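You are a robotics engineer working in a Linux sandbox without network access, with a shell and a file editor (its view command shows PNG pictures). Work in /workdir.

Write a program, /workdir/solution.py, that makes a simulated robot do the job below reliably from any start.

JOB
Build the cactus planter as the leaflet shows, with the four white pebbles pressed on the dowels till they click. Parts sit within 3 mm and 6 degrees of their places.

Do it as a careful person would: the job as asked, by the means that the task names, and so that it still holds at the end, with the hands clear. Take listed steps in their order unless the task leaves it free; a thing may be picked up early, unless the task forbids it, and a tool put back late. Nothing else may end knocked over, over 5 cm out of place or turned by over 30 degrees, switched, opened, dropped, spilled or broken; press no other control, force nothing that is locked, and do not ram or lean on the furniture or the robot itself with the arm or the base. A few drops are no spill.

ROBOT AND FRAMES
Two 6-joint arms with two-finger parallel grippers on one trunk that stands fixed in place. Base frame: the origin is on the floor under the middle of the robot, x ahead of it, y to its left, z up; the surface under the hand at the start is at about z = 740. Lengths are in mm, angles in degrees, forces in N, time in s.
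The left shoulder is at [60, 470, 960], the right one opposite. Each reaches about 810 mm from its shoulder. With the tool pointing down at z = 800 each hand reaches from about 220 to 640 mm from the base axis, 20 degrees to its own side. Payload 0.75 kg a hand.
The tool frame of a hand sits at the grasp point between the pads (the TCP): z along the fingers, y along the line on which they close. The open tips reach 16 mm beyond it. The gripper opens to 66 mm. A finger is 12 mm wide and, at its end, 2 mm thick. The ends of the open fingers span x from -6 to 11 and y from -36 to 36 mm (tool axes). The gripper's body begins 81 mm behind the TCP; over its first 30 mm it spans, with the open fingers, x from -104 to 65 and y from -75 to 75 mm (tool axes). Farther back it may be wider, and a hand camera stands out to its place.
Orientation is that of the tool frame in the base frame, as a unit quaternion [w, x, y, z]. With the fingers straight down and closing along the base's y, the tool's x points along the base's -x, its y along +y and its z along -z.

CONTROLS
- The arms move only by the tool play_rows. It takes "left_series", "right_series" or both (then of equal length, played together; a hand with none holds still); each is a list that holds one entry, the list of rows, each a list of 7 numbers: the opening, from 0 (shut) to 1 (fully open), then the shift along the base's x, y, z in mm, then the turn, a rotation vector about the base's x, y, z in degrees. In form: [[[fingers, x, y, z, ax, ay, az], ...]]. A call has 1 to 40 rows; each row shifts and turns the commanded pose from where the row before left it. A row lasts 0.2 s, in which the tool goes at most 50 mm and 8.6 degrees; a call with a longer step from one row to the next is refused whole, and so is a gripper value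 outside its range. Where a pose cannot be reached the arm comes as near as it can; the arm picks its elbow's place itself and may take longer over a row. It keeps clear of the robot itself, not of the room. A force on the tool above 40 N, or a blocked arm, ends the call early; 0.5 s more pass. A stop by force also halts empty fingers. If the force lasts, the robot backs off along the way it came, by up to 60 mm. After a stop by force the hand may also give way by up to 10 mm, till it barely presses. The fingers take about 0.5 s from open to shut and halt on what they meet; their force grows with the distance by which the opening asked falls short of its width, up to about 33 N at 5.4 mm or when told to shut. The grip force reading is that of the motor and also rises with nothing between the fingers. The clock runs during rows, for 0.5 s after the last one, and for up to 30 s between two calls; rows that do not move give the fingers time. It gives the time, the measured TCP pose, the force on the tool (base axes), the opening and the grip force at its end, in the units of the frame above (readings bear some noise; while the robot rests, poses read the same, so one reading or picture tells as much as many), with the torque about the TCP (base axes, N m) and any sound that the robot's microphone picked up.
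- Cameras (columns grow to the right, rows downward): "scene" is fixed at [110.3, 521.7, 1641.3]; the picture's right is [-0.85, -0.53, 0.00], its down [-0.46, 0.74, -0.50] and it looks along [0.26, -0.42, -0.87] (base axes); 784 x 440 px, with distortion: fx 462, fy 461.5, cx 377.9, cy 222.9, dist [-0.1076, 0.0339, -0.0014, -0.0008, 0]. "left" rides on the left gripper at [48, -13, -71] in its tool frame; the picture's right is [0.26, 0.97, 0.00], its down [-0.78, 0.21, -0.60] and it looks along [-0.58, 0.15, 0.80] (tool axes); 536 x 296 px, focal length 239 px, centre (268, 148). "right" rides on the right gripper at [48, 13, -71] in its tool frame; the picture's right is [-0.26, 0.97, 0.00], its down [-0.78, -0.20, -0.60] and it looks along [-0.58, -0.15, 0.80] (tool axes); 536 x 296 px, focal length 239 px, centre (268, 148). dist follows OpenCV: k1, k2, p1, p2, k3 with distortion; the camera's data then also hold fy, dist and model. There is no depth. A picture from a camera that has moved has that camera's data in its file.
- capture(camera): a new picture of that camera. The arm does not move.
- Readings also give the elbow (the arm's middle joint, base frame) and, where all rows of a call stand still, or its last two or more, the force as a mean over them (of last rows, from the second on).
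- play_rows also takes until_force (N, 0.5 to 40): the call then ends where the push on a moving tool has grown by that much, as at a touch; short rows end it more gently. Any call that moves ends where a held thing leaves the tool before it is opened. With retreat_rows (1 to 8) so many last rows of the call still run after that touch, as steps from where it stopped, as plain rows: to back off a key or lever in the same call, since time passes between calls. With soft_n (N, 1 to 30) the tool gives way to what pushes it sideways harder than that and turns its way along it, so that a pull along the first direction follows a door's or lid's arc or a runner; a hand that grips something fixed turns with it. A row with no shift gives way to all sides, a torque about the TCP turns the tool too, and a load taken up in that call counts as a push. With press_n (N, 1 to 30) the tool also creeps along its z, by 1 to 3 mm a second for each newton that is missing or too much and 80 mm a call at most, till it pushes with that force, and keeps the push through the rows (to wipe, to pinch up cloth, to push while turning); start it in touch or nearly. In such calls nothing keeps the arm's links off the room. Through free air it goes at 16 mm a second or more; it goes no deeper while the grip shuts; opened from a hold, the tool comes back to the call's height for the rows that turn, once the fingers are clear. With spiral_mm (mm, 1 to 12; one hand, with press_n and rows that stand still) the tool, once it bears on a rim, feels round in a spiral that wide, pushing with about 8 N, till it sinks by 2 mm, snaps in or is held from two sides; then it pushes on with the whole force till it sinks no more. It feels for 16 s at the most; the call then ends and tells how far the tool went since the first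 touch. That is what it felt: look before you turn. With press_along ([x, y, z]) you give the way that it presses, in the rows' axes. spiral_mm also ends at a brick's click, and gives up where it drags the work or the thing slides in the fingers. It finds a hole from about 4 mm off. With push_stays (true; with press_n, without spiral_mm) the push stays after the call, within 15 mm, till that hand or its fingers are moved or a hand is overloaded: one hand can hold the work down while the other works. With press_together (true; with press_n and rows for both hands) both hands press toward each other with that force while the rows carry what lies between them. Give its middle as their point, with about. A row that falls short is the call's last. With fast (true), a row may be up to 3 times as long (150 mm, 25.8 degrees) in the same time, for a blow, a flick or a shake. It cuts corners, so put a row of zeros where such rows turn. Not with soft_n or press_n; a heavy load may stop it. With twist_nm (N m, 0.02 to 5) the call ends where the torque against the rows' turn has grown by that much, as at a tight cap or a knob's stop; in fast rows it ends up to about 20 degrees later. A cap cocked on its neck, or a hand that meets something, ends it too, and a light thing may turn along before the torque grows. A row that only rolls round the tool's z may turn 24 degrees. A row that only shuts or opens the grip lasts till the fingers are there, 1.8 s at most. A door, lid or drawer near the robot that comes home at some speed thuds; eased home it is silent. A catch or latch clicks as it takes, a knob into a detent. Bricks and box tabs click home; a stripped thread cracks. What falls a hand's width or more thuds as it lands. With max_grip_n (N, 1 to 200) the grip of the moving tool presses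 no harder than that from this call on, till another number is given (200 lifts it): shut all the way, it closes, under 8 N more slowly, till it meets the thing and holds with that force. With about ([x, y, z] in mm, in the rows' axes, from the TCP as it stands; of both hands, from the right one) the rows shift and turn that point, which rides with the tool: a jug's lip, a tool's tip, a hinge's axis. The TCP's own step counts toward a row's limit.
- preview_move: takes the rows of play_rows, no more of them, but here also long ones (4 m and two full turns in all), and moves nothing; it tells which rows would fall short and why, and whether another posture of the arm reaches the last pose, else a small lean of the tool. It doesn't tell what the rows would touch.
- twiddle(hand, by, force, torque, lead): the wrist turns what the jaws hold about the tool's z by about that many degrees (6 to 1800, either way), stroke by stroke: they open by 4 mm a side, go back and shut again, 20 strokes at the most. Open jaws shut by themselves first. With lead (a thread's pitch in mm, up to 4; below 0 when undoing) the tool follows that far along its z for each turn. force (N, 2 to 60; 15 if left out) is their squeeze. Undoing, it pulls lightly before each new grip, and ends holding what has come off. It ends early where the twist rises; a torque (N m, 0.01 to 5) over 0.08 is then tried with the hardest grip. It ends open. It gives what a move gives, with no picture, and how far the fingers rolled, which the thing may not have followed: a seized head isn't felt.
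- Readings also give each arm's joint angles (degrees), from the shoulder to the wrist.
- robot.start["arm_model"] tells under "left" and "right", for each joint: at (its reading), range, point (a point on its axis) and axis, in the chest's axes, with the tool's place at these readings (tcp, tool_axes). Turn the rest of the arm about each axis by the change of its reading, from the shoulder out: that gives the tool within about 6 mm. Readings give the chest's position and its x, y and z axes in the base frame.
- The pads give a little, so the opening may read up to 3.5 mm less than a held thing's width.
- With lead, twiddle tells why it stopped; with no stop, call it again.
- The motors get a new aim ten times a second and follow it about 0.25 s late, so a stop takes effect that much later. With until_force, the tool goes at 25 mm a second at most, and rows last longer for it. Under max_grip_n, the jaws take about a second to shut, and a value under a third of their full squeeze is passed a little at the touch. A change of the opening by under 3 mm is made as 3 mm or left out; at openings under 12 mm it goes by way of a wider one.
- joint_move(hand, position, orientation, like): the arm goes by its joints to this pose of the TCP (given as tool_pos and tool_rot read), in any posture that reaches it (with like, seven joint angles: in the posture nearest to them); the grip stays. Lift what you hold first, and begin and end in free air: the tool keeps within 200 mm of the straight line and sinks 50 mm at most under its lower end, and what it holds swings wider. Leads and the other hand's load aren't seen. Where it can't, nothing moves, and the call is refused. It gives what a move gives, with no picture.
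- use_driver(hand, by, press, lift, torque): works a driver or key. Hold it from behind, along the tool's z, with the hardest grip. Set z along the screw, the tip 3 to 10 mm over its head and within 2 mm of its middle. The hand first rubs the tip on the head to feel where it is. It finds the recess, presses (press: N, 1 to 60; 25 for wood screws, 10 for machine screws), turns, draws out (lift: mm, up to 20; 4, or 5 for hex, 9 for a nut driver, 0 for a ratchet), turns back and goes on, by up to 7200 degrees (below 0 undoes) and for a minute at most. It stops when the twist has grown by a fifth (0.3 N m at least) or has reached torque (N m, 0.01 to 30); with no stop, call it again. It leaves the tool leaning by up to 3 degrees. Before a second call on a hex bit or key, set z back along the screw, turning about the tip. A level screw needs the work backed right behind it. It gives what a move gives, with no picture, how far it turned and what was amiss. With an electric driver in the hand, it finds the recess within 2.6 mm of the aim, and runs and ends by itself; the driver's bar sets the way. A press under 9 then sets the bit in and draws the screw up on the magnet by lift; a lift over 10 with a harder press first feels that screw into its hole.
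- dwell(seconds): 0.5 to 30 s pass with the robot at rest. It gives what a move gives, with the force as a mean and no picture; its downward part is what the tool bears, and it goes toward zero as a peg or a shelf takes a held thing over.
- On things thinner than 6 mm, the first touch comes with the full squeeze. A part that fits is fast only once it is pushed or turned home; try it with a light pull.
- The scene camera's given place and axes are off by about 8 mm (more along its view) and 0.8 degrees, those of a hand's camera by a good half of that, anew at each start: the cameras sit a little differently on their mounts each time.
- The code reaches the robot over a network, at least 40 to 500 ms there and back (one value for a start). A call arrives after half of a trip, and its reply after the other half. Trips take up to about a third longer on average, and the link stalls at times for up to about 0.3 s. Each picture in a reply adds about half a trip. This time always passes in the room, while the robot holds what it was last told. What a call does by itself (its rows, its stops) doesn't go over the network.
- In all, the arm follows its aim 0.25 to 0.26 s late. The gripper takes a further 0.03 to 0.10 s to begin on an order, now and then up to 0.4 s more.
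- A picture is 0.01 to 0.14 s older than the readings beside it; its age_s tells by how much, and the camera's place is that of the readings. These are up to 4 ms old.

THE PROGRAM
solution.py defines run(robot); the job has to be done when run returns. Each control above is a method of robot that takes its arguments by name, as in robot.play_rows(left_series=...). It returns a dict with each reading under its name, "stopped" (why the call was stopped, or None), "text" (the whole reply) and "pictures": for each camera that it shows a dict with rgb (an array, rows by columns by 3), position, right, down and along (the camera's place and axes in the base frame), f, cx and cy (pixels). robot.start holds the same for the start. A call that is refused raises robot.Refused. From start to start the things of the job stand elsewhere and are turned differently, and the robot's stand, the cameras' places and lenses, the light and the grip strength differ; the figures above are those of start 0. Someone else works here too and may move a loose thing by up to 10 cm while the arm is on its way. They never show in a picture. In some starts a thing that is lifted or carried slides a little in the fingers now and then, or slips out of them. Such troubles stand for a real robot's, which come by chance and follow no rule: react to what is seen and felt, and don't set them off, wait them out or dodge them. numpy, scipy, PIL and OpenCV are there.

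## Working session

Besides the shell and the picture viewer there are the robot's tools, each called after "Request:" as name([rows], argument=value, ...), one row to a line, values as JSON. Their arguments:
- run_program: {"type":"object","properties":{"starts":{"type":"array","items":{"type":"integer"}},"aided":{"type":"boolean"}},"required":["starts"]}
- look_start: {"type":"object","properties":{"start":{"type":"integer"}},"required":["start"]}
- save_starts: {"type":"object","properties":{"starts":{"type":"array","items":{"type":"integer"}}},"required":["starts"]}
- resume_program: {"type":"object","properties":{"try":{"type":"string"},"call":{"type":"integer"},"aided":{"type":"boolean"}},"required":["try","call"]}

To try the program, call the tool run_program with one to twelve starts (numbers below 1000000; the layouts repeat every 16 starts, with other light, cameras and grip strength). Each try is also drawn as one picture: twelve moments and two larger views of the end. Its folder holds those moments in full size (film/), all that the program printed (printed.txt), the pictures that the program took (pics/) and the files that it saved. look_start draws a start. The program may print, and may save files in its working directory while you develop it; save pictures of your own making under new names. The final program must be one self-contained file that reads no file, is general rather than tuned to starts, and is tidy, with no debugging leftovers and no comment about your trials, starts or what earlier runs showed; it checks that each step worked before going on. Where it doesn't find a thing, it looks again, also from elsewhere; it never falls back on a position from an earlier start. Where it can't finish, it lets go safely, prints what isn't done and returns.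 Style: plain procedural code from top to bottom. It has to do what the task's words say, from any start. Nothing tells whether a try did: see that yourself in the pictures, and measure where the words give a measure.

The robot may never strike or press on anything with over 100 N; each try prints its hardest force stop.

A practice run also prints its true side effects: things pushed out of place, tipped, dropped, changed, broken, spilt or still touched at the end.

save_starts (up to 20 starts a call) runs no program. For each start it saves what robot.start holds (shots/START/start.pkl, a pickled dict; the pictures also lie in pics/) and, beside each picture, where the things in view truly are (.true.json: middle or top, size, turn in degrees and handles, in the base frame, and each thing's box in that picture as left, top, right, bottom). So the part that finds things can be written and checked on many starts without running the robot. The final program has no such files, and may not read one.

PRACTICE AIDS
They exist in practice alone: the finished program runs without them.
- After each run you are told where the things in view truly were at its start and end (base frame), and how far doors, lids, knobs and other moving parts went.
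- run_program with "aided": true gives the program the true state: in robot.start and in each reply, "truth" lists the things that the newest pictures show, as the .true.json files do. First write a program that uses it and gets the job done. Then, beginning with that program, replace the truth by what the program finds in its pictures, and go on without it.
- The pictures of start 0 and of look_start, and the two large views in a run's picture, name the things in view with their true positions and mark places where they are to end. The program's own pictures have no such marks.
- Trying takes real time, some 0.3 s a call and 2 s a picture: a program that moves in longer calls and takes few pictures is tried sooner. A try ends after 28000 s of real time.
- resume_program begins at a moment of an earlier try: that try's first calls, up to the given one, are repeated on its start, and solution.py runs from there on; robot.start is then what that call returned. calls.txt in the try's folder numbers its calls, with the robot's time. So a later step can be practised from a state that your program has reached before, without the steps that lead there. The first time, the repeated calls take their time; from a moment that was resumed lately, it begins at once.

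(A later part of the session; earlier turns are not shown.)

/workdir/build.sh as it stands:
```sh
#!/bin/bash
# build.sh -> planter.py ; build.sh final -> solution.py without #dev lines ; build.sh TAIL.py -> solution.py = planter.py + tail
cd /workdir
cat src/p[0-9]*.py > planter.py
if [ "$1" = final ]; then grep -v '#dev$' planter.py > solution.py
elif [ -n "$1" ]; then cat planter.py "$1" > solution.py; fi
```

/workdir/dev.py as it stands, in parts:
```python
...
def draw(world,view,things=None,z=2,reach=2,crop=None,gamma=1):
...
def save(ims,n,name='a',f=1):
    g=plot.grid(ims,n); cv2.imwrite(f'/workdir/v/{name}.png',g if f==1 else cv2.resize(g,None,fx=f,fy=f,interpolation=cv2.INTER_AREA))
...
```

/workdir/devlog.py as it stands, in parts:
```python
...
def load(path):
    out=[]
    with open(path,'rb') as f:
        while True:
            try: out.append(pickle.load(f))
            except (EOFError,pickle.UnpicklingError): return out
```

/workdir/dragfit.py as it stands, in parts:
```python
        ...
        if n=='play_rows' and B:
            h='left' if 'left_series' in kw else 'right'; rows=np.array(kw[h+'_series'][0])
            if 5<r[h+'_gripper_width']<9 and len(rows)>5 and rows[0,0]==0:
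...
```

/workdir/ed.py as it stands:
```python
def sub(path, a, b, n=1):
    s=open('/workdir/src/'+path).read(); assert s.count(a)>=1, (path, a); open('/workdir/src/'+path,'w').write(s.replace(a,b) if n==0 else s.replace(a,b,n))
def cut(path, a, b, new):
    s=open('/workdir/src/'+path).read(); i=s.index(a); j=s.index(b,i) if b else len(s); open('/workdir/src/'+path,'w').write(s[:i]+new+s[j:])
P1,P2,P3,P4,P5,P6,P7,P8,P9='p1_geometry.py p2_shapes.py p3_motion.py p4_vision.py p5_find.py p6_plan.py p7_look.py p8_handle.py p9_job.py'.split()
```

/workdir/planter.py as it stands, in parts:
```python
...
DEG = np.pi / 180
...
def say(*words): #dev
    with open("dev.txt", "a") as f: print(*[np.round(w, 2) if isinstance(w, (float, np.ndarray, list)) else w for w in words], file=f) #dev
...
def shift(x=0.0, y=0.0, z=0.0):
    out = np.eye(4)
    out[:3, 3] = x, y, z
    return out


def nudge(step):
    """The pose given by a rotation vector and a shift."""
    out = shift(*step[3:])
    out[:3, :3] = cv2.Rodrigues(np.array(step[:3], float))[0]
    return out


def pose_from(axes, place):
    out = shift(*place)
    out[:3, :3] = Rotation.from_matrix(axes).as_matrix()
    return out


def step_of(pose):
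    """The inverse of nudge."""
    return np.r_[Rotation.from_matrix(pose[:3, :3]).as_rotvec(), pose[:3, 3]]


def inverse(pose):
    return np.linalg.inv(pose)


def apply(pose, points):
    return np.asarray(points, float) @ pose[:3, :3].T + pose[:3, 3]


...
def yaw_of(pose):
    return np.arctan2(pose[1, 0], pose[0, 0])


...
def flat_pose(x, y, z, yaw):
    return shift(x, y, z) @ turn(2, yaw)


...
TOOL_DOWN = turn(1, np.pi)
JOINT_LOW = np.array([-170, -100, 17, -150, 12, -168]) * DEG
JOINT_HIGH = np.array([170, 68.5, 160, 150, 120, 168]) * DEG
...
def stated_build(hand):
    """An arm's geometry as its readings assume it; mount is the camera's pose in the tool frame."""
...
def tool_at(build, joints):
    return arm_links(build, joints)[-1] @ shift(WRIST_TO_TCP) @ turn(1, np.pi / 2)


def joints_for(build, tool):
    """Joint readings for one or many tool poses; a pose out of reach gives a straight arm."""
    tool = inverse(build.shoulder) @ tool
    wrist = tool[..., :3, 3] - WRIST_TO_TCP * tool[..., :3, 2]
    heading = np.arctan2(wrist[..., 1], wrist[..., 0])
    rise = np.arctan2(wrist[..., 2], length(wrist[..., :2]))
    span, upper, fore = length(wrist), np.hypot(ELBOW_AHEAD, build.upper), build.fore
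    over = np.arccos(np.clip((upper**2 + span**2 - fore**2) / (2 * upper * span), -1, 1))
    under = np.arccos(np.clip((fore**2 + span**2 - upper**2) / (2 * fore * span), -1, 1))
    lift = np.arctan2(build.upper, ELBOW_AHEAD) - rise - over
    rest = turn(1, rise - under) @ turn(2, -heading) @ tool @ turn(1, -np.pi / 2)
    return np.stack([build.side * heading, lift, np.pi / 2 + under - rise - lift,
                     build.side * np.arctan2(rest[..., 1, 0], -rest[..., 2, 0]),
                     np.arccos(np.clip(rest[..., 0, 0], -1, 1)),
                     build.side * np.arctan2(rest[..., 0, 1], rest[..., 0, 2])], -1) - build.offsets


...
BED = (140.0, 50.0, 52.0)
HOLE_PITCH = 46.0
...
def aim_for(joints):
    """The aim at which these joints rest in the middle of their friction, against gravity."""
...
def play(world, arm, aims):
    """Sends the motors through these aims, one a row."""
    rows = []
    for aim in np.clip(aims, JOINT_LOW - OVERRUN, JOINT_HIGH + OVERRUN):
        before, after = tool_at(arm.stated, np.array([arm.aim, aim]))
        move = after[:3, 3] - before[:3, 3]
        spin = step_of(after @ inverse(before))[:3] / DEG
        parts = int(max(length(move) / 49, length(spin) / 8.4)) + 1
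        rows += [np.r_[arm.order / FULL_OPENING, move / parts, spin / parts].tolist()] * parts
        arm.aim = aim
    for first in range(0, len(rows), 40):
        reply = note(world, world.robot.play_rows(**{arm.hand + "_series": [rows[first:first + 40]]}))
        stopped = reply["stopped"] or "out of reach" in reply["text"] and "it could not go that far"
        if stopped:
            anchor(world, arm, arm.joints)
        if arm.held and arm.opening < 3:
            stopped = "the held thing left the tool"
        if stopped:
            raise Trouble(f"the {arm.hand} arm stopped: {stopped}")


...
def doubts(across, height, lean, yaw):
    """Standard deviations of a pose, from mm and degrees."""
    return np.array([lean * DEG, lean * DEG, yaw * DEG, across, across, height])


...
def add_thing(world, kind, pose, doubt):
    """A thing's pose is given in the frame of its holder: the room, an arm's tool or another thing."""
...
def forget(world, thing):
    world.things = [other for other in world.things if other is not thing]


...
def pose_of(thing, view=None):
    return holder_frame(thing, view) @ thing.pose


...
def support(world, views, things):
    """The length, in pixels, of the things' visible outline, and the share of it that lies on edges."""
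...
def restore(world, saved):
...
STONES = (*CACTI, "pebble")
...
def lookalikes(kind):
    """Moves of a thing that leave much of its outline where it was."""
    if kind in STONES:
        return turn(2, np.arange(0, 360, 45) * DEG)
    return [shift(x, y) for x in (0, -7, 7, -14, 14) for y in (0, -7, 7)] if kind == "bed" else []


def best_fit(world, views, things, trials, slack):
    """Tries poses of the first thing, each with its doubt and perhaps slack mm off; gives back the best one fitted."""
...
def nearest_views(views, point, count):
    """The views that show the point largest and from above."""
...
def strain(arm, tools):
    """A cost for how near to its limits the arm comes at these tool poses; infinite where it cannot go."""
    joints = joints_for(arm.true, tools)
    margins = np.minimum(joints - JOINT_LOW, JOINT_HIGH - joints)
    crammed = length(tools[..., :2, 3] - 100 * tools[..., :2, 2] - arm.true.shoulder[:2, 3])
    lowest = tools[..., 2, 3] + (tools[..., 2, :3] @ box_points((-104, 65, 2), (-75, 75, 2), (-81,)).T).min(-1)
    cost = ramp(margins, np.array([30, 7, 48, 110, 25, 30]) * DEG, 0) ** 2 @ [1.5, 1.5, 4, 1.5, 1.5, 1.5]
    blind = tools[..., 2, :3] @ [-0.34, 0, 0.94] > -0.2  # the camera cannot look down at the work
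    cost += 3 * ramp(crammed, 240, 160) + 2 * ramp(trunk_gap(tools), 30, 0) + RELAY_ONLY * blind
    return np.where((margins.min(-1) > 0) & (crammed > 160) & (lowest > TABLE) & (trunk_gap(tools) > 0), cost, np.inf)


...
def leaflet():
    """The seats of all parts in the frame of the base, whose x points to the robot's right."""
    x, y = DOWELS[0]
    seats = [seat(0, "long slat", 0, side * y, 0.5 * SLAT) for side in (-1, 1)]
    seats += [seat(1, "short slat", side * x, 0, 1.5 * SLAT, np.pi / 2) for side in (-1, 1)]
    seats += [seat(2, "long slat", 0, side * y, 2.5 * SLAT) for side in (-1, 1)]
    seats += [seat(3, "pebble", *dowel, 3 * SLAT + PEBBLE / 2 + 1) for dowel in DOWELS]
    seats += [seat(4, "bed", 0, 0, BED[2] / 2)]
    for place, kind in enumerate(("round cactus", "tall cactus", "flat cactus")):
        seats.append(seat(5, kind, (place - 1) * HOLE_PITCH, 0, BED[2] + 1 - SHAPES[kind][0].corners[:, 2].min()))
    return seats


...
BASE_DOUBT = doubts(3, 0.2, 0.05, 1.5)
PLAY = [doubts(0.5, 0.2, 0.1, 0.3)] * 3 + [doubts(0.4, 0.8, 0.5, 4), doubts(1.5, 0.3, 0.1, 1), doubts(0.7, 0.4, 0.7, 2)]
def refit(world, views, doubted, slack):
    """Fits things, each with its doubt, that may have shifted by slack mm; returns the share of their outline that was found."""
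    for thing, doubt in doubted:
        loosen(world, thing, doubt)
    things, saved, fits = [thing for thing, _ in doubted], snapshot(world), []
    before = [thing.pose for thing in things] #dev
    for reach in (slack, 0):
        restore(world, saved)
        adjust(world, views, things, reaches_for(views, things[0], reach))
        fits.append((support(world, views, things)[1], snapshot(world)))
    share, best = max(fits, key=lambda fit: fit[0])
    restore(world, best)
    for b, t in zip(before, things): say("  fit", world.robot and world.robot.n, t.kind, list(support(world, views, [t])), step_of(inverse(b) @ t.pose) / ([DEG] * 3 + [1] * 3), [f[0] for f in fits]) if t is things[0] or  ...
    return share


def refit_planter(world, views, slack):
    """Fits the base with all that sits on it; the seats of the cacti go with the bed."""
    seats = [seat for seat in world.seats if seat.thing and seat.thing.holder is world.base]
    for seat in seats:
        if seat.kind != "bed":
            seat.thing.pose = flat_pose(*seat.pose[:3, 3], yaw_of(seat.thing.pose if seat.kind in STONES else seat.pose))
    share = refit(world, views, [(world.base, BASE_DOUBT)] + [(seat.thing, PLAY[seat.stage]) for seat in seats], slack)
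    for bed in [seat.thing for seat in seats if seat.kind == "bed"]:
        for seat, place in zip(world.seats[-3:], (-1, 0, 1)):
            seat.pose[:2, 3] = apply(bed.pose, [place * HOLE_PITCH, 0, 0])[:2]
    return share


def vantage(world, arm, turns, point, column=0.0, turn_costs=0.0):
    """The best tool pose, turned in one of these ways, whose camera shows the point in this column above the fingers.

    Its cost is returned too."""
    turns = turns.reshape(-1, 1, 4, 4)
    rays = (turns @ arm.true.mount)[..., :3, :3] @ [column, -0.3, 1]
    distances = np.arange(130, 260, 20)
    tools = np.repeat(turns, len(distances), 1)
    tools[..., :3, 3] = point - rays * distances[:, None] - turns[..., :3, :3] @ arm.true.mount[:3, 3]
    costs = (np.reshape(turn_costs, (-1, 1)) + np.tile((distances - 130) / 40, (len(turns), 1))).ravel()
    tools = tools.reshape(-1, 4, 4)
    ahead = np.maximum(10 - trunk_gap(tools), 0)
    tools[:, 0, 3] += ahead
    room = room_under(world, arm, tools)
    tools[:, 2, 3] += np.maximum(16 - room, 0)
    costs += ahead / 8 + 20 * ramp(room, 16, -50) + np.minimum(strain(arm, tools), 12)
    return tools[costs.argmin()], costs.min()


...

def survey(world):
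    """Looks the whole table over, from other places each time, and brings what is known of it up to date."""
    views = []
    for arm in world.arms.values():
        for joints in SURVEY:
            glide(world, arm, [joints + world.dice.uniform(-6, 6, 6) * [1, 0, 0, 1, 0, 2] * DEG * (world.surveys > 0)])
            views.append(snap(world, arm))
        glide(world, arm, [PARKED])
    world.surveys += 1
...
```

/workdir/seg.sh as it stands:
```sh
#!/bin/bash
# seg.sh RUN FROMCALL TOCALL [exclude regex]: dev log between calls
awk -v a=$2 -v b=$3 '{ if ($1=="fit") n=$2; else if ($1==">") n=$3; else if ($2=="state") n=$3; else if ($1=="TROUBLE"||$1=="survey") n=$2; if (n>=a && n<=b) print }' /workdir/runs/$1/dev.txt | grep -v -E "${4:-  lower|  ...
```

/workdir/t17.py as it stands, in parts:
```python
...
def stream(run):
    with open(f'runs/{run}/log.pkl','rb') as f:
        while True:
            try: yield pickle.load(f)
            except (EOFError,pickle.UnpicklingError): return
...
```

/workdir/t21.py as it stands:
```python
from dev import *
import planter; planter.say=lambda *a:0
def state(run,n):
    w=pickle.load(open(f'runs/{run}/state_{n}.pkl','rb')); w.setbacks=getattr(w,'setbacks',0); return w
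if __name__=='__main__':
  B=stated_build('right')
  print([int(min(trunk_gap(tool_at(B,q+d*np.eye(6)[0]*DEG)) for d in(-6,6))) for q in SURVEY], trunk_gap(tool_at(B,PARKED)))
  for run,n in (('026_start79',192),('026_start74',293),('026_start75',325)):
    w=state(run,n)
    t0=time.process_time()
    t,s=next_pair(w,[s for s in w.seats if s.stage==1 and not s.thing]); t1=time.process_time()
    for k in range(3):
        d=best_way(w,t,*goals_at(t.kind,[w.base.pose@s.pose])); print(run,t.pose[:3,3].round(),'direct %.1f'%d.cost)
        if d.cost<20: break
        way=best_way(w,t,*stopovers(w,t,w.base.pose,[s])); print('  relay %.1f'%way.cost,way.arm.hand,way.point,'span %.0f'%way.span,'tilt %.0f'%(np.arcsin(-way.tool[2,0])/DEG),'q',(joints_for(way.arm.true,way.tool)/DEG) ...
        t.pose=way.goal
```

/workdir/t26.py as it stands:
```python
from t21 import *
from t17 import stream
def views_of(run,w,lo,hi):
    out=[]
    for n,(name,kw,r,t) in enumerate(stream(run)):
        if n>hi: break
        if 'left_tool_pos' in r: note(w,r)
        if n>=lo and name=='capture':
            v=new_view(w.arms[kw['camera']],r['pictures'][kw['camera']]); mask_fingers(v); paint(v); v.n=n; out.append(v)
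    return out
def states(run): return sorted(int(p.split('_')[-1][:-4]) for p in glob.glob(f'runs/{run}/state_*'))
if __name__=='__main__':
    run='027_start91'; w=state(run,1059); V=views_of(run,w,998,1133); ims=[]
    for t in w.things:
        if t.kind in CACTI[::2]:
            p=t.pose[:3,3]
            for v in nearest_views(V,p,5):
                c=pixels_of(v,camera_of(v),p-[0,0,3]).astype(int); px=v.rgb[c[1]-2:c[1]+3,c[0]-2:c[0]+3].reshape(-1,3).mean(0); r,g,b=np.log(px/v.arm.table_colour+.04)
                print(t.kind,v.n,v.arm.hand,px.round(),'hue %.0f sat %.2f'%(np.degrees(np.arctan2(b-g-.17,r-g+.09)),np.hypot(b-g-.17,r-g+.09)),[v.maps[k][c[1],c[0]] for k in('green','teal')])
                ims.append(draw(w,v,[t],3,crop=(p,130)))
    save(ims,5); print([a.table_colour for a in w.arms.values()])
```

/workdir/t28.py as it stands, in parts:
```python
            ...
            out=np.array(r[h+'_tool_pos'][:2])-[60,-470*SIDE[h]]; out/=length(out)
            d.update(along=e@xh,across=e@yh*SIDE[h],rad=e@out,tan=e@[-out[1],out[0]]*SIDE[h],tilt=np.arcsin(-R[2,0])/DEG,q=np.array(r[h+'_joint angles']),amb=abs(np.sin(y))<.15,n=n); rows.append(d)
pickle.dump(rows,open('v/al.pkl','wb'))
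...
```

```bash
cd /workdir && cat > t40.py <<'E'
from t26 import *
import re,sys
np.set_printoptions(precision=0,suppress=True,linewidth=200)
for run in sys.argv[1:]:
    for n,(name,kw,r,t) in enumerate(stream(run)):
        if 'out of reach' in r.get('text',''):
            hand='left' if 'left_series' in kw else 'right'
            i=r['text'].find('out of reach'); print(run,n,name,hand,len(kw[hand+'_series'][0]) if name=='play_rows' else '',r['text'][max(0,i-150):i+200].replace('\n',' | '))
            print('    joints',r[hand+'_joint angles'],'pos',r[hand+'_tool_pos'],'other',r[('left' if hand=='right' else 'right')+'_tool_pos'])
E
python t40.py 029_start117 029_start102 029_start111; python - <<'E'
import json,glob
d=json.load(open(sorted(glob.glob('/workdir/shots/0/pics/*scene*.true.json'))[0]))
for t in (d if isinstance(d,list) else d.get('things',d)):
    if 'bed' in t['name'] or 'cactus' in t['name'] or 'base' in t['name']: print({k:v for k,v in t.items() if k!='box'})
E
```

```text
029_start117 1188 play_rows right 22 er_width: 65.9 | right_gripper_force: 0.0 | right_joint angles: [48.0, 60.9, 0.0, 14.2, 0.7, 111.3, 47.1] | right_elbow: [255.1, -253.9, 1053.9] | right hand out of reach, approached as far as the arm can: row 19 (row 19: the arm is stretched; short by 18.0 mm and 0.0 degrees) | right joints allow a turn about the tool's z of: [120.0, -220.0] | chest position:
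    joints [48.0, 60.9, 0.0, 14.2, 0.7, 111.3, 47.1] pos [432.7, -53.5, 932.8] other [332.8, 558.6, 1046.3]
029_start117 1191 play_rows right 7 er_width: 65.9 | right_gripper_force: 0.0 | right_joint angles: [48.0, 61.1, 0.0, 13.2, 0.6, 113.5, 47.1] | right_elbow: [255.0, -253.9, 1053.0] | right hand out of reach, approached as far as the arm can: row 4 (row 4: the arm is stretched; short by 15.0 mm and 0.0 degrees) | right joints allow a turn about the tool's z of: [120.0, -220.0] | chest position: [
    joints [48.0, 61.1, 0.0, 13.2, 0.6, 113.5, 47.1] pos [428.8, -57.9, 936.6] other [335.6, 559.3, 1124.8]
029_start102 981 play_rows left 9 ripper_width: 45.9 | left_gripper_force: 0.1 | left_joint angles: [45.5, 66.6, 0.0, 13.9, 3.4, 100.1, 101.7] | left_elbow: [270.2, 256.9, 1024.1] | left hand out of reach, approached as far as the arm can: row 4 (row 4: the arm is stretched; short by 4.0 mm and 1.0 degrees) | right_tool_pos: [331.1, -558.4, 1054.1] | right_tool_rot: [0.004, -0.001, 1.0, -0.003
    joints [45.5, 66.6, 0.0, 13.9, 3.4, 100.1, 101.7] pos [466.9, 39.1, 874.3] other [331.1, -558.4, 1054.1]
029_start102 1504 play_rows right 23 er_width: 66.0 | right_gripper_force: 0.1 | right_joint angles: [52.4, 61.5, 0.0, 15.4, 2.7, 107.9, 51.9] | right_elbow: [237.9, -239.0, 1051.0] | right hand out of reach, approached as far as the arm can: row 20 (row 20: the arm is stretched; short by 10.0 mm and 0.0 degrees) | right joints allow a turn about the tool's z of: [120.0, -220.0] | chest position:
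    joints [52.4, 61.5, 0.0, 15.4, 2.7, 107.9, 51.9] pos [399.0, -14.8, 919.7] other [327.9, 563.5, 1049.9]
029_start102 1507 play_rows right 7 er_width: 66.0 | right_gripper_force: 0.0 | right_joint angles: [52.4, 61.7, 0.0, 13.6, 2.7, 109.6, 52.0] | right_elbow: [237.9, -238.0, 1050.0] | right hand out of reach, approached as far as the arm can: row 4 (row 4: the arm is stretched; short by 11.0 mm and 0.0 degrees) | right joints allow a turn about the tool's z of: [120.0, -220.0] | chest position: [
    joints [52.4, 61.7, 0.0, 13.6, 2.7, 109.6, 52.0] pos [398.0, -16.6, 927.2] other [327.5, 563.9, 1129.0]
029_start111 1249 play_rows right 23 r_width: 65.7 | right_gripper_force: 0.0 | right_joint angles: [46.4, 57.9, 0.0, 16.5, -1.2, 110.0, 46.0] | right_elbow: [257.1, -263.1, 1069.1] | right hand out of reach, approached as far as the arm can: row 18 (row 18: the arm is stretched; short by 12.0 mm and 0.0 degrees) | right joints allow a turn about the tool's z of: [120.0, -220.0] | chest position:
    joints [46.4, 57.9, 0.0, 16.5, -1.2, 110.0, 46.0] pos [448.4, -67.5, 950.5] other [329.5, 558.4, 1043.7]
029_start111 1252 play_rows right 7 r_width: 65.7 | right_gripper_force: 0.0 | right_joint angles: [46.4, 58.6, 0.0, 14.3, -1.2, 111.6, 46.1] | right_elbow: [258.0, -262.0, 1066.0] | right hand out of reach, approached as far as the arm can: row 4 (row 4: the arm is stretched; short by 17.0 mm and 0.0 degrees) | right joints allow a turn about the tool's z of: [130.0, -220.0] | chest position: [
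    joints [46.4, 58.6, 0.0, 14.3, -1.2, 111.6, 46.1] pos [447.5, -68.4, 955.0] other [329.2, 558.1, 1122.2]
{'name': 'planter base', 'centre': [510.0, 32.0, 774.0], 'size': [196.0, 106.0, 67.0], 'yaw': 54.0, 'tilt': 0, 'foot_top_z': [740.0, 807.0]}
{'name': 'gravel bed', 'centre': [407.0, -225.0, 774.0], 'size': [140.0, 50.0, 52.0], 'yaw': -90.0, 'tilt': 0, 'foot_top_z': [748.0, 800.0]}
{'name': 'round pebble cactus', 'centre': [481.0, -391.0, 765.0], 'size': [32.0, 29.0, 51.0], 'yaw': -102.0, 'tilt': 0, 'foot_top_z': [740.0, 791.0]}
{'name': 'tall pebble cactus', 'centre': [304.0, -15.0, 752.0], 'size': [25.0, 21.0, 71.0], 'yaw': 93.0, 'tilt': 99, 'foot_top_z': [733.0, 771.0]}
{'name': 'flat pebble cactus', 'centre': [255.0, -254.0, 771.0], 'size': [34.0, 18.0, 63.0], 'yaw': -4.0, 'tilt': 0, 'foot_top_z': [740.0, 803.0]}
{'name': 'cactus board', 'centre': [410.0, -225.0, 753.0], 'size': [230.0, 210.0, 26.0], 'yaw': -90.0, 'tilt': 0, 'foot_top_z': [740.0, 766.0]}
```

```bash
cd /workdir && cat runs/029_start102/printed.txt | head -20; ./seg.sh 029_start102 935 1400 '  lower|  align |fits|recognise' | cut -c1-130 | head -90
```

```text
Looking again, since the right arm stopped: the held thing left the tool.
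Looking again, since the left arm stopped: it could not go that far.
Looking again, since the planter is not where it was.
Looking again, since a flat cactus is not to be seen.
Looking again, since a flat cactus is not to be seen.
Looking again, since a flat cactus is not to be seen.
Letting go, since the right arm stopped: it could not go that far.
Not done: the bed sits askew.
Not done: a flat cactus is not in its place.
cpu 252
 fit 937 base [0. 0.] [0.01 -0.01 -0.05 -0.56 -0.37 -0.] [0.86 0.86]
 fit 937 bed [225.48 0.98] [0. 0. -0.31 -0. -0.09 0.04] [0.86 0.86]
 > SEATED 937 flat cactus true-mine [-0.2 -0.1 0.8] z 825.0 tilt 0 /0 dyaw -2 
 there flat cactus 239.99 0.89
=== state 937 t 1618.5
 there flat cactus 0.0 0.0
 fit 944 base [205.5 0.78] [0.02 -0. 0.16 0.89 0.36 0.1] [0.82 0.82]
 fit 944 bed [922.12 0.95] [-0.01 -0.02 -0.06 -0.18 -0.15 0.12] [0.82 0.82]
 there? close flat cactus 705.33 0.86
 > CHECKED 944 flat cactus true-mine [0.2 -0.4 0.7] z 825.0 tilt 0 /1 dyaw -1 
 off -1.43 [-0.36 -0.32 0.07]
=== state 944 t 1637.7
 there tall cactus 0.0 0.0
 fit 950 base [153.06 0.85] [0.03 0. 0.12 -0.35 -0. 0.03] [0.81 0.8]
 fit 950 bed [884.34 0.88] [0. 0.01 -0.09 0.1 -0.13 0.02] [0.81 0.8]
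 there? close tall cactus 500.28 0.73
 > CHECKED 950 tall cactus true-mine [0.1 -0.4 0.] z 829.0 tilt 0 /1 dyaw 0 
 off -0.13 [-0.37 -0.22 0.7]
=== state 950 t 1649.5
 there round cactus 0.0 0.0
 fit 956 base [165.17 0.6] [0.03 0. 0.18 -0.06 0.42 -0.05] [0.82 0.82]
 fit 956 bed [634.31 0.98] [0.01 0.01 -0.19 0.05 -0.35 0.04] [0.82 0.82]
 there? close round cactus 705.8 0.91
 > CHECKED 956 round cactus true-mine [-0. 1.1 0.8] z 819.0 tilt 0 /1 dyaw 1 
 off -84.96 [-0.42 -0.1 -0.55]
take round cactus left cost 5.26
 fit 958 round cactus [230.42 0.91] [-0.07 0. -0.38 -0.08 -0.19 0.1] [0.91 0.9]
 fit 960 round cactus [270.14 0.92] [-0.08 0.02 -0.06 0. 0.02 0.13] [0.92 0.92]
 grip 28.2 of 30.46 tilt 0.0 joints [45.57 61.9 31.64 1.84 88.16 17.35]
 fit 966 round cactus [243.66 1.] [-0.07 -0.85 0.87 -0.13 0.23 0.13] [1. 1.]
 > gripped 966 round cactus true-mine [-0.8 1. 1.4] z 820.0 tilt 1 /1 dyaw 1 
TROUBLE 982 the left arm stopped: it could not go that far
 fit 1044 base [1397.41 0.85] [-0. 0. -0.13 0.55 -0.19 -0.03] [0.72 0.72]
 fit 1044 bed [1491.43 0.9] [0.01 0.01 0.64 -0.4 1.64 0.42] [0.72 0.72]
 there pebble 500.63 0.86
 there pebble 476.58 0.95
 there pebble 568.72 0.9
 there pebble 558.75 0.85
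 there round cactus 1240.49 0.29
 fit 1050 base [155.55 0.17] [0.02 0. 0.12 -0.37 -0.1 0.13] [0.67 0.67]
 fit 1050 bed [598.09 0.94] [-0. 0. -0.16 0.35 -0.18 -0.07] [0.67 0.67]
 there? close round cactus 714.53 0.28
 there tall cactus 699.56 0.76
 there flat cactus 892.6 0.85
survey 1050 emptied ['round cactus'] missing []
=== state 1050 t 1862.2
move part round cactus
rake round cactus 0.04 left [476.74 66.66 827.76] [425.64 96.16 827.76] [-0. 0. -1.]
move part round cactus
take round cactus left cost 4.9
 fit 1076 round cactus [304.44 0.9] [-0.36 0.29 -1.41 -0.27 0.2 0.43] [0.9 0.9]
 fit 1078 round cactus [297.22 0.86] [0.14 -0.33 -1.28 0. -0.54 -0.39] [0.85 0.86]
 grip 26.1 of 29.68 tilt 28.0 joints [37.04 37.39 101.11 47.59 28.75 -84.9]
 fit 1083 round cactus [286.55 0.77] [0.48 1.03 -0.8 -0.16 0.59 0.05] [0.77 0.77]
 > gripped 1083 round cactus true-mine [0.2 1.3 0.9] z 755.0 tilt 92 /92 dyaw 5 
 SLID round cactus 1 0.26 0.82 [0.82 -0.52 -1.62] [2.96 -0.03 1.23]
 hold round cactus 299.58 0.82
 hold round cactus 322.61 0.88
take round cactus left cost 4.11
 fit 1103 round cactus [252.94 0.83] [0.01 -0.5 -0.36 0.04 0.16 -0.74] [0.81 0.83]
 fit 1105 round cactus [268.92 0.89] [-0.25 0.38 0.88 0.06 -0.26 -0.05] [0.89 0.89]
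 grip 26.4 of 29.16 tilt 35.0 joints [48.72 34.98 107.37 -57.74 36.33 109.46]
 fit 1109 round cactus [283.9 0.78] [0.08 0.52 -0.32 -0.61 -0.33 -0.23] [0.78 0.78]
 > gripped 1109 round cactus true-mine [3. 0.5 1.2] z 763.0 tilt 93 /92 dyaw 4 
 SLID round cactus 1 0.91 0.97 [-1.16 -0.3 -0.41] [0.48 0.22 -1.4]
 hold round cactus 283.9 0.97
 hold round cactus 274.04 0.96
 fit 1115 base [190.84 0.32] [0.02 0.01 0.05 -0.53 -0.29 0.04] [0.79 0.79]
 fit 1115 bed [576.35 0.98] [0.01 0.02 0.24 -0.03 -0.09 0.] [0.79 0.79]
 hold round cactus 274.05 0.95
 > aligned 1120 round cactus true-mine [0.1 0.1 2.] z 842.0 tilt 0 /0 dyaw -3 
 SLID round cactus 1 0.86 0.96 [0.13 0.97 -1.04] [0.97 -0.02 -1.55]
 hold round cactus 274.05 0.96
 depth 9.5 [0.9 0.9] joints [28. 61. 51. 62. 81. 65.]
 hold round cactus 293.95 0.96
 depth -1 [1.93 1.93] joints [28. 62. 51. 62. 80. 63.]
 fit 1136 base [81.97 0.9] [0.01 0.01 -0.29 0.02 0.13 -0.04] [0.78 0.78]
 fit 1136 bed [378.79 0.95] [-0.01 0.02 0.32 0.58 -0. -0.13] [0.78 0.78]
 > SEATED 1136 round cactus true-mine [0.5 0.5 0.3] z 819.0 tilt 0 /0 dyaw -3 
 there round cactus 277.95 0.92
=== state 1136 t 2029.3
 there round cactus 0.0 0.0
 fit 1142 base [151.67 0.81] [0.03 0. 0.33 -0.08 0.67 -0.04] [0.82 0.82]
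 fit 1142 bed [610.35 0.97] [0.02 0.03 -0.22 -0.24 -0.08 -0.11] [0.82 0.82]
 there? close round cactus 711.72 0.91
 > CHECKED 1142 round cactus true-mine [-0.3 0.4 0.6] z 819.0 tilt 0 /1 dyaw -1 
 off 57.71 [-0.2 0.12 -0.39]
take round cactus left cost 2.87
 fit 1144 round cactus [263.28 0.9] [0.03 -0.15 -0.24 0.39 0.15 0.17] [0.9 0.9]
 fit 1146 round cactus [288.38 0.96] [0.07 -0.06 -0.03 0.1 -0.05 0.04] [0.96 0.96]
```

```bash
cd /workdir && cat > t41.py <<'E'
from t26 import *
import sys
run,name,lo,hi=sys.argv[1],sys.argv[2],int(sys.argv[3]),int(sys.argv[4]); last=None
for n,(nm,kw,r,t) in enumerate(stream(run)):
    if n>hi: break
    if n>=lo:
        s=[(x['name'][:5],x['centre'],x['yaw'],x['tilt']) for x in r.get('truth',[]) if any(k in x['name'] for k in name.split(','))]
        if s and s!=last: print(n,nm,s); last=s
E
python t41.py 029_start102 'round' 960 1075 | cut -c1-150 | head -30; echo; python t41.py 029_start102 'flat,bed,base' 1208 1320 | cut -c1-200 | awk 'NR%2==1' | head -30;  ./seg.sh 029_start102 1208 1320 '  lower|  align |fits|recognise' | cut -c1-130
```

```text
960 capture [('round', [464.0, 44.0, 819.0], -70.0, 0)]
965 play_rows [('round', [465.0, 45.0, 820.0], -70.0, 1)]
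967 play_rows [('round', [466.0, 43.0, 835.0], -69.0, 0)]
968 play_rows [('round', [465.0, 41.0, 844.0], -52.0, 0)]
969 play_rows [('round', [464.0, 37.0, 846.0], -36.0, 1)]
970 play_rows [('round', [464.0, 38.0, 846.0], -19.0, 1)]
971 play_rows [('round', [464.0, 38.0, 843.0], -2.0, 1)]
972 play_rows [('round', [464.0, 38.0, 840.0], 15.0, 1)]
973 play_rows [('round', [466.0, 36.0, 849.0], 15.0, 2)]
974 play_rows [('round', [464.0, 42.0, 835.0], 15.0, 1)]
975 play_rows [('round', [464.0, 44.0, 830.0], 15.0, 2)]
976 play_rows [('round', [463.0, 45.0, 820.0], 15.0, 2)]
977 play_rows [('round', [463.0, 45.0, 822.0], 15.0, 2)]
978 play_rows [('round', [464.0, 46.0, 820.0], 15.0, 2)]
979 play_rows [('round', [466.0, 39.0, 835.0], 15.0, 1)]
980 play_rows [('round', [448.0, 78.0, 812.0], -7.0, 98)]
1061 play_rows [('round', [416.0, 84.0, 812.0], 63.0, 102)]
1062 play_rows [('round', [407.0, 119.0, 755.0], 17.0, 92)]

1208 capture [('plant', [417.0, 34.0, 774.0], 14.0, 0), ('grave', [415.0, 36.0, 784.0], -166.0, 0), ('flat ', [370.0, 25.0, 825.0], -167.0, 0)]
1221 play_rows [('plant', [416.0, 36.0, 774.0], 14.0, 0), ('grave', [413.0, 38.0, 797.0], -166.0, 1), ('flat ', [367.0, 28.0, 838.0], -167.0, 1)]
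1223 play_rows [('plant', [414.0, 39.0, 774.0], 14.0, 0), ('grave', [414.0, 38.0, 789.0], -166.0, 1), ('flat ', [368.0, 27.0, 831.0], -168.0, 1)]
1225 play_rows [('plant', [414.0, 39.0, 774.0], 14.0, 0), ('grave', [416.0, 37.0, 785.0], -166.0, 1), ('flat ', [371.0, 26.0, 826.0], -167.0, 1)]
1227 play_rows [('plant', [414.0, 39.0, 774.0], 14.0, 0), ('grave', [416.0, 37.0, 784.0], -166.0, 0), ('flat ', [371.0, 27.0, 826.0], -167.0, 0)]
1230 play_rows [('plant', [414.0, 39.0, 774.0], 14.0, 0), ('grave', [416.0, 37.0, 784.0], -166.0, 0), ('flat ', [371.0, 26.0, 826.0], -168.0, 0)]
1232 play_rows [('plant', [414.0, 39.0, 774.0], 14.0, 0), ('grave', [413.0, 41.0, 784.0], -166.0, 0), ('flat ', [368.0, 31.0, 825.0], -168.0, 0)]
 fit 1210 base [483.78 0.89] [0.03 0. -0.02 -0.34 0.51 -0.02] [0.79 0.79]
 fit 1210 bed [571.9 0.96] [-0.01 0. -0.19 0.42 -0.81 0.12] [0.79 0.79]
 there? close bed 572.04 0.97
 > CHECKED 1210 bed true-mine [0.3 0.1 0.4] z 784.0 tilt 0 /0 dyaw -0 
 off 0.03 [1.19 -2.52 0.57]
take bed left cost 0.6
 fit 1212 bed [365.4 0.99] [-0. -0.08 -0.02 -0.09 0.05 0.04] [0.99 0.99]
 fit 1214 bed [458.94 0.99] [-0.03 -0.09 0.03 -0.25 -0.02 -0.14] [0.99 0.99]
 grip 49.8 of 50.0 tilt -7.0 joints [52.1 47.5 62.92 -4.51 65.81 -112.62]
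 fit 1220 bed [399.22 0.97] [-0.23 -0.2 -0.03 0.08 0.53 0.01] [0.97 0.97]
 > gripped 1220 bed true-mine [0.5 -0.3 0.5] z 784.0 tilt 0 /1 dyaw 0 
=== state 1233 t 2219.4
 there bed 0.0 0.0
 fit 1239 base [458.96 0.23] [-0.02 -0. 1.41 1.53 -2.33 -0.1] [0.35 0.21]
 fit 1239 bed [1024.56 0.36] [-0.04 0.01 -0.48 1.11 3.83 0.08] [0.35 0.21]
TROUBLE 1239 the planter is not where it was
 fit 1301 base [1190.01 0.94] [0.06 -0. -1.71 0.73 -3.24 0.01] [0.68 0.61]
 fit 1301 bed [1749.65 0.44] [0.02 -0. 0.65 -0.72 -0.44 0.56] [0.68 0.61]
 there pebble 464.35 0.96
 there pebble 412.47 0.96
 there pebble 454.85 0.92
 there pebble 571.77 0.94
 there round cactus 938.64 0.82
 there tall cactus 762.3 0.34
 fit 1307 base [204.13 1.] [-0. -0. -0.11 -0.18 -0.04 0.12] [0.57 0.56]
 fit 1307 bed [1079.65 0.56] [-0.02 -0.02 0.07 0.1 -1.08 -0.09] [0.57 0.56]
 there? close tall cactus 471.21 0.46
 there flat cactus 858.5 0.29
 fit 1313 base [218.08 0.68] [0.04 0. -0.08 0.06 0.26 -0.03] [0.57 0.56]
 fit 1313 bed [903.64 0.58] [0.03 -0.02 -0.3 0.14 -1.95 0.15] [0.57 0.56]
 there? close flat cactus 683.03 0.36
survey 1313 emptied ['flat cactus'] missing ['flat cactus']
=== state 1313 t 2369.4
TROUBLE 1313 a flat cactus is not to be seen
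```

```bash
cd /workdir && cat > t42.py <<'E'
from t26 import *
np.set_printoptions(precision=1,suppress=True,linewidth=200)
import glob
for run in sorted(glob.glob('runs/029*')):
    run=run[5:]; out={'left':[], 'right':[]}
    for n in states(run):
        w=state(run,n)
        for h,a in w.arms.items():
            out[h].append(step_of(inverse(tool_at(a.stated,aim_for(a.joints)+a.lead))@tool_at(a.stated,a.aim))[:3]/DEG)
            out[h][-1]=np.r_[(a.aim-aim_for(a.joints)-a.lead)/DEG]
    for h in out:
        o=np.array(out[h]); k=len(o)//3
        print(run,h,np.median(o[:k],0),np.median(o[-k:],0))
E
python t42.py
```

```text
029_start102 left [ 0.1  0.5  0.5  0.1 -0.6 -0.1] [ 0.   1.4 -0.9 -0.   0.2  0. ]
029_start102 right [-0.1  0.5  0.4  0.   0.   0.2] [-0.2  0.6  0.1  0.2  0.  -0.4]
029_start106 left [-0.   0.2  0.1 -0.1  0.   0.1] [ 0.   0.4 -0.1  0.   0.3  0.4]
029_start106 right [0.1 0.5 0.1 0.1 0.1 0.4] [ 0.2  0.1 -0.4  0.   0.6  0.5]
029_start107 left [ 0.   0.7  0.1  0.  -0.2  0.2] [ 0.4  1.2  0.2 -0.1 -0.5  0.7]
029_start107 right [ 0.2  0.7 -0.1 -0.   0.2  0.2] [ 0.3  0.4 -0.4 -0.1  0.3  0.6]
029_start108 left [ 0.1  0.5  0.1  0.1  0.2 -0. ] [-0.   0.5  0.2  0.1  0.1  0.1]
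029_start108 right [ 0.3  0.4  0.4  0.1 -0.   0.4] [-0.   0.7 -0.9  0.2  0.6 -0.2]
029_start109 left [0.1 0.1 0.5 0.  0.1 0.2] [ 0.2 -0.8  1.4  0.3 -0.6  0.2]
029_start109 right [-0.1  0.9 -0.1 -0.1  0.1 -0.4] [-0.4  0.2 -0.1  0.  -0.  -0.6]
029_start110 left [-0.   0.5 -0.2  0.1  0.3  0.2] [ 0.7  0.8 -0.8 -0.3  0.5  0.4]
029_start110 right [ 0.   0.6 -0.4 -0.   0.3 -0.2] [-0.5  0.3 -0.9  0.   0.8 -0.3]
029_start111 left [ 0.1  1.  -0.7  0.   0.3 -0.1] [ 0.3  1.  -0.4  0.   0.  -0. ]
029_start111 right [ 0.   0.5  0.3 -0.1 -0.1  0.2] [-0.  -0.3  1.8 -0.3 -1.1  0.2]
029_start112 left [0.  0.1 0.2 0.1 0.1 0. ] [-0.1  1.  -0.6  0.   0.4  0.3]
029_start112 right [ 0.2  0.7  0.   0.1  0.  -0. ] [ 0.3  0.7 -0.4  0.   0.3  0. ]
029_start117 left [-0.   0.6 -0.3 -0.   0.4 -0. ] [ 0.2  0.6  0.2  0.1 -0.   0.4]
029_start117 right [-0.   0.6 -0.2 -0.1  0.2 -0.1] [-0.1 -0.6  0.7 -0.1  0.2 -0.2]
029_start97 left [-0.1  0.7 -0.7  0.   0.4 -0.2] [ 0.3  0.4 -0.1  0.2  0.3  0. ]
029_start97 right [-0.1 -0.   0.6 -0.2 -0.4  0.1] [-0.  -0.2  0.9  0.1 -0.3  0.1]
029_start98 left [ 0.1  0.8 -0.5  0.   0.1  0. ] [ 0.7  0.5  0.5 -0.1 -0.1  1. ]
029_start98 right [ 0.1  0.5  0.2 -0.  -0.2 -0.1] [ 0.1  0.4 -0.8 -0.   0.7  0.3]
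029_start99 left [ 0.   0.4 -0.1  0.1 -0.3 -0.2] [-0.   0.7  0.1 -0.2 -0.2  0.4]
029_start99 right [ 0.   0.6  0.2 -0.   0.  -0.3] [ 0.1  0.8 -0.  -0.2  0.3  0. ]
```

```bash
cd /workdir && cat > t43.py <<'E'
from t26 import *
import sys
np.set_printoptions(precision=1,suppress=True,linewidth=200)
def series(run,hand):
    b=stated_build(hand); cmd=None; out=[]
    for n,(name,kw,r,t) in enumerate(stream(run)):
        if name=='joint_move' and kw['hand']==hand:
            cmd=pose_from(Rotation.from_quat(np.roll(kw['orientation'],-1)).as_matrix(),kw['position']); print('anchor',n)
        if name=='play_rows' and hand+'_series' in kw:
            for row in kw[hand+'_series'][0]:
                p=cmd[:3,3]+row[1:4]; cmd=nudge(np.r_[np.array(row[4:])*DEG,0,0,0])@cmd; cmd[:3,3]=p
            m=pose_from(Rotation.from_quat(np.roll(r[hand+'_tool_rot'],-1)).as_matrix(),r[hand+'_tool_pos'])
            j=joints_for(b,m); e=tool_at(b,aim_for(j))
            out.append(np.r_[n,(cmd-e)[:3,3],step_of(cmd@inverse(e))[:3]/DEG,j[2]/DEG,len(kw[hand+'_series'][0])])
    return np.array(out)
for a in sys.argv[1:]:
    run,hand=a.split(':'); o=series(run,hand); big=o[o[:,-1]>9]
    print(a)
    for c in np.array_split(big,10): print(int(c[0,0]),np.median(c[:,1:7],0), 'min elbow %.0f'%o[(o[:,0]>=c[0,0])&(o[:,0]<=c[-1,0]),7].min())
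E
python t43.py 029_start111:right 029_start109:left 029_start102:left; sed -n 200,201p runs/029_start111/calls.txt | cut -c1-300
```

```text
anchor 2
anchor 1250
029_start111:right
6 [-0.2 -0.3 -4.2 -0.3  0.5 -0. ] min elbow 29
99 [-0.9 -0.1 -7.3 -0.3  0.5  0.1] min elbow 22
171 [-0.7 -1.4 -5.4 -0.3  0.3  0.1] min elbow 43
527 [-1.6  0.3 -3.  -0.2  0.2 -0.1] min elbow 40
679 [-1.8  0.5 -4.4 -0.4 -0.   0.2] min elbow 31
714 [-2.1 -0.1 -7.7 -0.4  0.5  0.1] min elbow 43
870 [-1.7 -1.  -4.3 -0.1 -0.   0.3] min elbow 44
1004 [-1.7 -1.2 -7.8 -0.3  0.1  0. ] min elbow 29
1115 [-1.  -1.6 -8.9  0.1 -0.2  0.2] min elbow 45
1179 [-1.4 -2.7 -8.5 -0.5 -0.1 -0.1] min elbow 17
anchor 1
029_start109:left
6 [-0.7 -0.9 -3.5  0.2  0.4 -0.1] min elbow 30
68 [-2.7  1.6 -2.8  0.3  0.1  0.2] min elbow 60
130 [-2.3  0.9 -2.8  0.1  0.6  0.3] min elbow 43
194 [-3.5 -0.5 -9.3  0.7  0.5  0.2] min elbow 39
315 [-3.  -0.  -9.1  0.8  0.7  0.4] min elbow 36
410 [-3.4 -2.2 -0.   0.2  0.   0.3] min elbow 48
648 [-5.1 -2.5 -5.3  0.1 -0.3  0.3] min elbow 32
941 [-4.2 -1.1 -6.1 -0.2  0.   0.2] min elbow 53
995 [-5.2 -1.2 -1.7 -0.1 -0.3  0.3] min elbow 47
1033 [-6.5 -2.1 -3.8  0.4  0.1  0.4] min elbow 31
anchor 1
anchor 982
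029_start102:left
8 [-0.1  0.6 -3.5  0.2  0.2 -0.1] min elbow 30
100 [ 0.4  2.9 -7.5  0.4  0.1 -0.1] min elbow 39
324 [-0.   2.6 -7.7  0.4  0.1 -0.1] min elbow 40
746 [ 1.4  3.1 -9.   0.5  0.  -0.1] min elbow 16
970 [ 0.2  1.1 -5.9  0.4  0.2  0.1] min elbow 15
1057 [-0.7  0.7 -7.2  0.4  0.5  0.2] min elbow 39
1143 [ 3.7 -4.8 -9.7  0.4  0.3 -0.1] min elbow 25
1233 [ 4.5 -5.9 -8.9  0.3  0.  -0.1] min elbow 35
1312 [ 4.5 -5.9 -6.1  0.1  0.2 -0.1] min elbow 36
1390 [ 4.8 -5.8 -8.8  0.3  0.1 -0.1] min elbow 34
200 413.9 s play_rows
201 414.1 s capture
```

```bash
cd /workdir && cp -r src src_029 && cat t21.py | head -30 && cat > t44.py <<'E'
from t26 import *
np.set_printoptions(precision=1,suppress=True,linewidth=200)
run='029_start102'; print(states(run)[-8:])
w=state(run,1313); V=views_of(run,w,1302,1313); bed=w.seats[10].thing
print(bed.pose[:3,3],yaw_of(bed.pose)/DEG,w.base.pose[:3,3],yaw_of(w.base.pose)/DEG)
save([draw(w,v,[t for t in w.things if t.holder is w.base]+[w.base],1) for v in V],3)
E
python t44.py
```

```text
from dev import *
import planter; planter.say=lambda *a:0
def state(run,n):
    w=pickle.load(open(f'runs/{run}/state_{n}.pkl','rb')); w.setbacks=getattr(w,'setbacks',0); return w
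if __name__=='__main__':
  B=stated_build('right')
  print([int(min(trunk_gap(tool_at(B,q+d*np.eye(6)[0]*DEG)) for d in(-6,6))) for q in SURVEY], trunk_gap(tool_at(B,PARKED)))
  for run,n in (('026_start79',192),('026_start74',293),('026_start75',325)):
    w=state(run,n)
    t0=time.process_time()
    t,s=next_pair(w,[s for s in w.seats if s.stage==1 and not s.thing]); t1=time.process_time()
    for k in range(3):
        d=best_way(w,t,*goals_at(t.kind,[w.base.pose@s.pose])); print(run,t.pose[:3,3].round(),'direct %.1f'%d.cost)
        if d.cost<20: break
        way=best_way(w,t,*stopovers(w,t,w.base.pose,[s])); print('  relay %.1f'%way.cost,way.arm.hand,way.point,'span %.0f'%way.span,'tilt %.0f'%(np.arcsin(-way.tool[2,0])/DEG),'q',(joints_for(way.arm.true,way.tool)/DEG).round(),way.goal[:3,3].round(),'cpu %.1f %.1f'%(t1-t0,time.process_time()-t1))
        t.pose=way.goal
[1136, 1171, 1198, 1204, 1233, 1313, 1375, 1437]
[ 0.6  0.4 35.2] -0.0551885337895947 [416.4  37.4 749.1] -166.31724547449457
```

View /workdir/v/a.png

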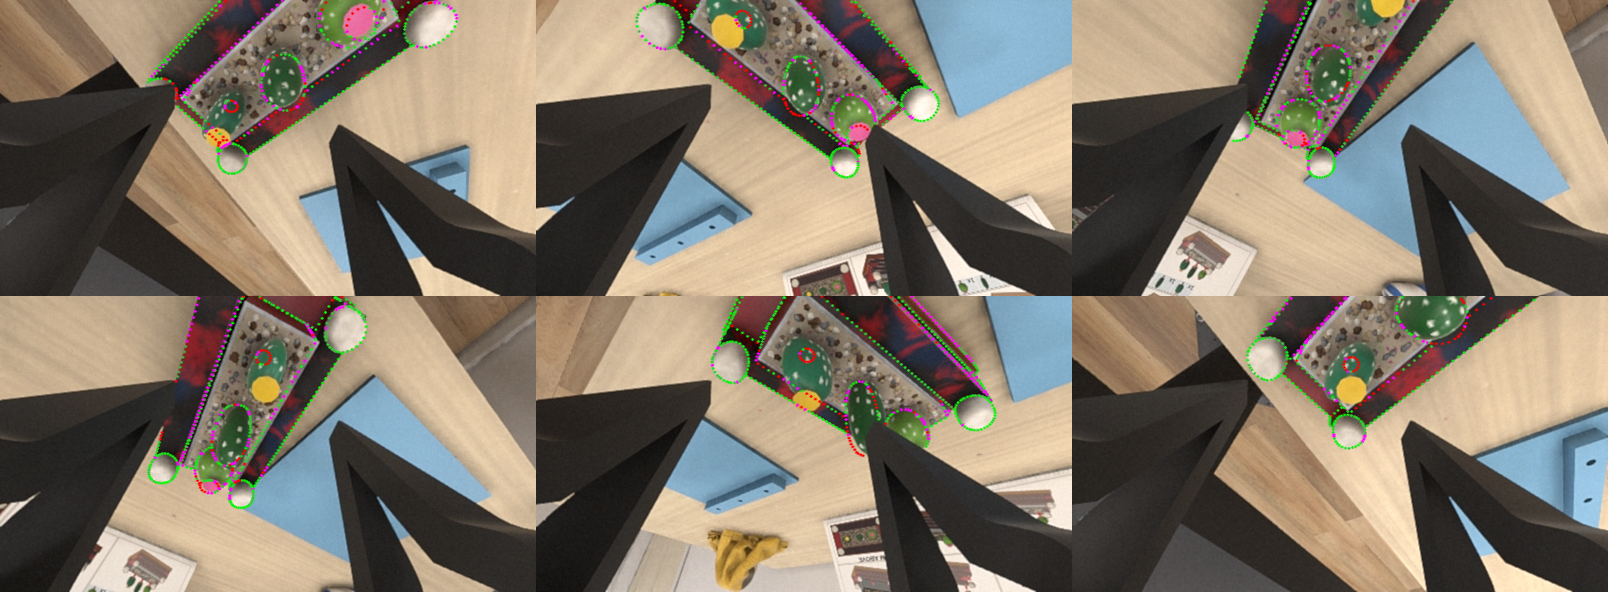

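```bash
cd /workdir && cat ed.py && cat > e1.py <<'E'
from ed import *
sub(P1,"JOINT_LOW = np.array([-170, -100, 17,","JOINT_LOW = np.array([-170, -100, 22,")
sub(P6,"np.array([30, 7, 48, 110, 25, 30])","np.array([30, 7, 43, 110, 25, 30])")
sub(P6,'seat(4, "bed", 0, 0, BED[2] / 2)','seat(4, "bed", 0, 0, BED[2] / 2 + 0.5)')
sub(P7,'''    share, best = max(fits, key=lambda fit: fit[0])
    restore(world, best)
''','''    share, best = max(fits, key=lambda fit: fit[0])
    restore(world, best if share > 0.4 else saved)
''')
cut(P7,'def refit_planter(','def vantage(','''def seated(world):
    return [seat for seat in world.seats if seat.thing and seat.thing.holder is world.base]


def move_holes(world, bed):
    """The seats of the cacti go with the bed."""
    for seat, place in zip(world.seats[-3:], (-1, 0, 1)):
        seat.pose[:2, 3] = apply(bed.pose, [place * HOLE_PITCH, 0, 0])[:2]


def refit_seated(world, views, slack):
    for seat in seated(world):
        if seat.kind != "bed":
            seat.thing.pose = flat_pose(*seat.pose[:3, 3], yaw_of(seat.thing.pose if seat.kind in STONES else seat.pose))
    return refit(world, views, [(world.base, BASE_DOUBT)] + [(seat.thing, PLAY[seat.stage]) for seat in seated(world)], slack)


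def refit_planter(world, views, slack):
    """Fits the base with all that sits on it; the bed may lie anywhere between the slats."""
    share = refit_seated(world, views, slack)
    for seat in seated(world):
        if seat.kind == "bed":
            bed = seat.thing
            if support(world, views, [bed])[1] < 0.8:
                poses = [bed.pose] + [seat.pose @ shift(x, y) for x, y in product((-1.7, 1.7), repeat=2)]
                bed.pose = best_fit(world, views, [bed], [(pose, PLAY[seat.stage]) for pose in poses], 1).pose
                move_holes(world, bed)
                share = refit_seated(world, views, slack)
            move_holes(world, bed)
    return share


''')
sub(P7,'''def survey(world):''','''def reclaim(world, seat, views):
    """Fills a seat that is thought to be empty if the views show a part in it, as after a slip from the fingers."""
    thing = add_thing(world, seat.kind, seat.pose.copy(), PLAY[seat.stage])
    thing.holder = world.base
    moves = lookalikes(seat.kind) if seat.kind in STONES else [np.eye(4)]
    fit = best_fit(world, nearest_views(views, pose_of(thing)[:3, 3], 6), [thing],
                   [(seat.pose @ move, doubts(1.5, 0.7, 0.5, 15 if seat.kind in STONES else 1)) for move in moves], 3)
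    say("  reclaim", seat.kind, fit.share) #dev
    if fit.share < 0.7:
        return forget(world, thing)
    thing.pose, seat.thing, seat.done, seat.tries = fit.pose, thing, seat.kind.endswith("slat"), 0


def survey(world):''')
E
python e1.py && ./build.sh && cat > t45.py <<'E'
from t26 import *
import re,sys
np.set_printoptions(precision=1,suppress=True,linewidth=200)
run='029_start102'
w=state(run,1233); V=views_of(run,w,1234,1239); bed=w.seats[10].thing
print(refit_planter(w,V,4),bed.pose[:3,3],support(w,V,[bed]))
w=state(run,1233); V=views_of(run,w,1240,1301); bed=w.seats[10].thing; V=nearest_views(V,w.base.pose[:3,3],10)
print(refit_planter(w,V,8),bed.pose[:3,3],support(w,V,[bed]))
w=state(run,1313); V=views_of(run,w,1302,1307); bed=w.seats[10].thing
print(refit_planter(w,V,4),bed.pose[:3,3],support(w,V,[bed]))
E
python t45.py
```

```text
def sub(path, a, b, n=1):
    s=open('/workdir/src/'+path).read(); assert s.count(a)>=1, (path, a); open('/workdir/src/'+path,'w').write(s.replace(a,b) if n==0 else s.replace(a,b,n))
def cut(path, a, b, new):
    s=open('/workdir/src/'+path).read(); i=s.index(a); j=s.index(b,i) if b else len(s); open('/workdir/src/'+path,'w').write(s[:i]+new+s[j:])
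P1,P2,P3,P4,P5,P6,P7,P8,P9='p1_geometry.py p2_shapes.py p3_motion.py p4_vision.py p5_find.py p6_plan.py p7_look.py p8_handle.py p9_job.py'.split()
0.3728212488333967 [ 1.9 -2.1 34.6] (np.float64(562.4173016642083), np.float64(0.1789510066236228))
0.7961166880033925 [ 0.5 -2.7 34.9] (np.float64(1639.0953070826636), np.float64(0.9823628375604536))
0.7662694787340452 [ 0.6 -2.2 35.2] (np.float64(967.3399211040148), np.float64(0.8691483022270716))
```

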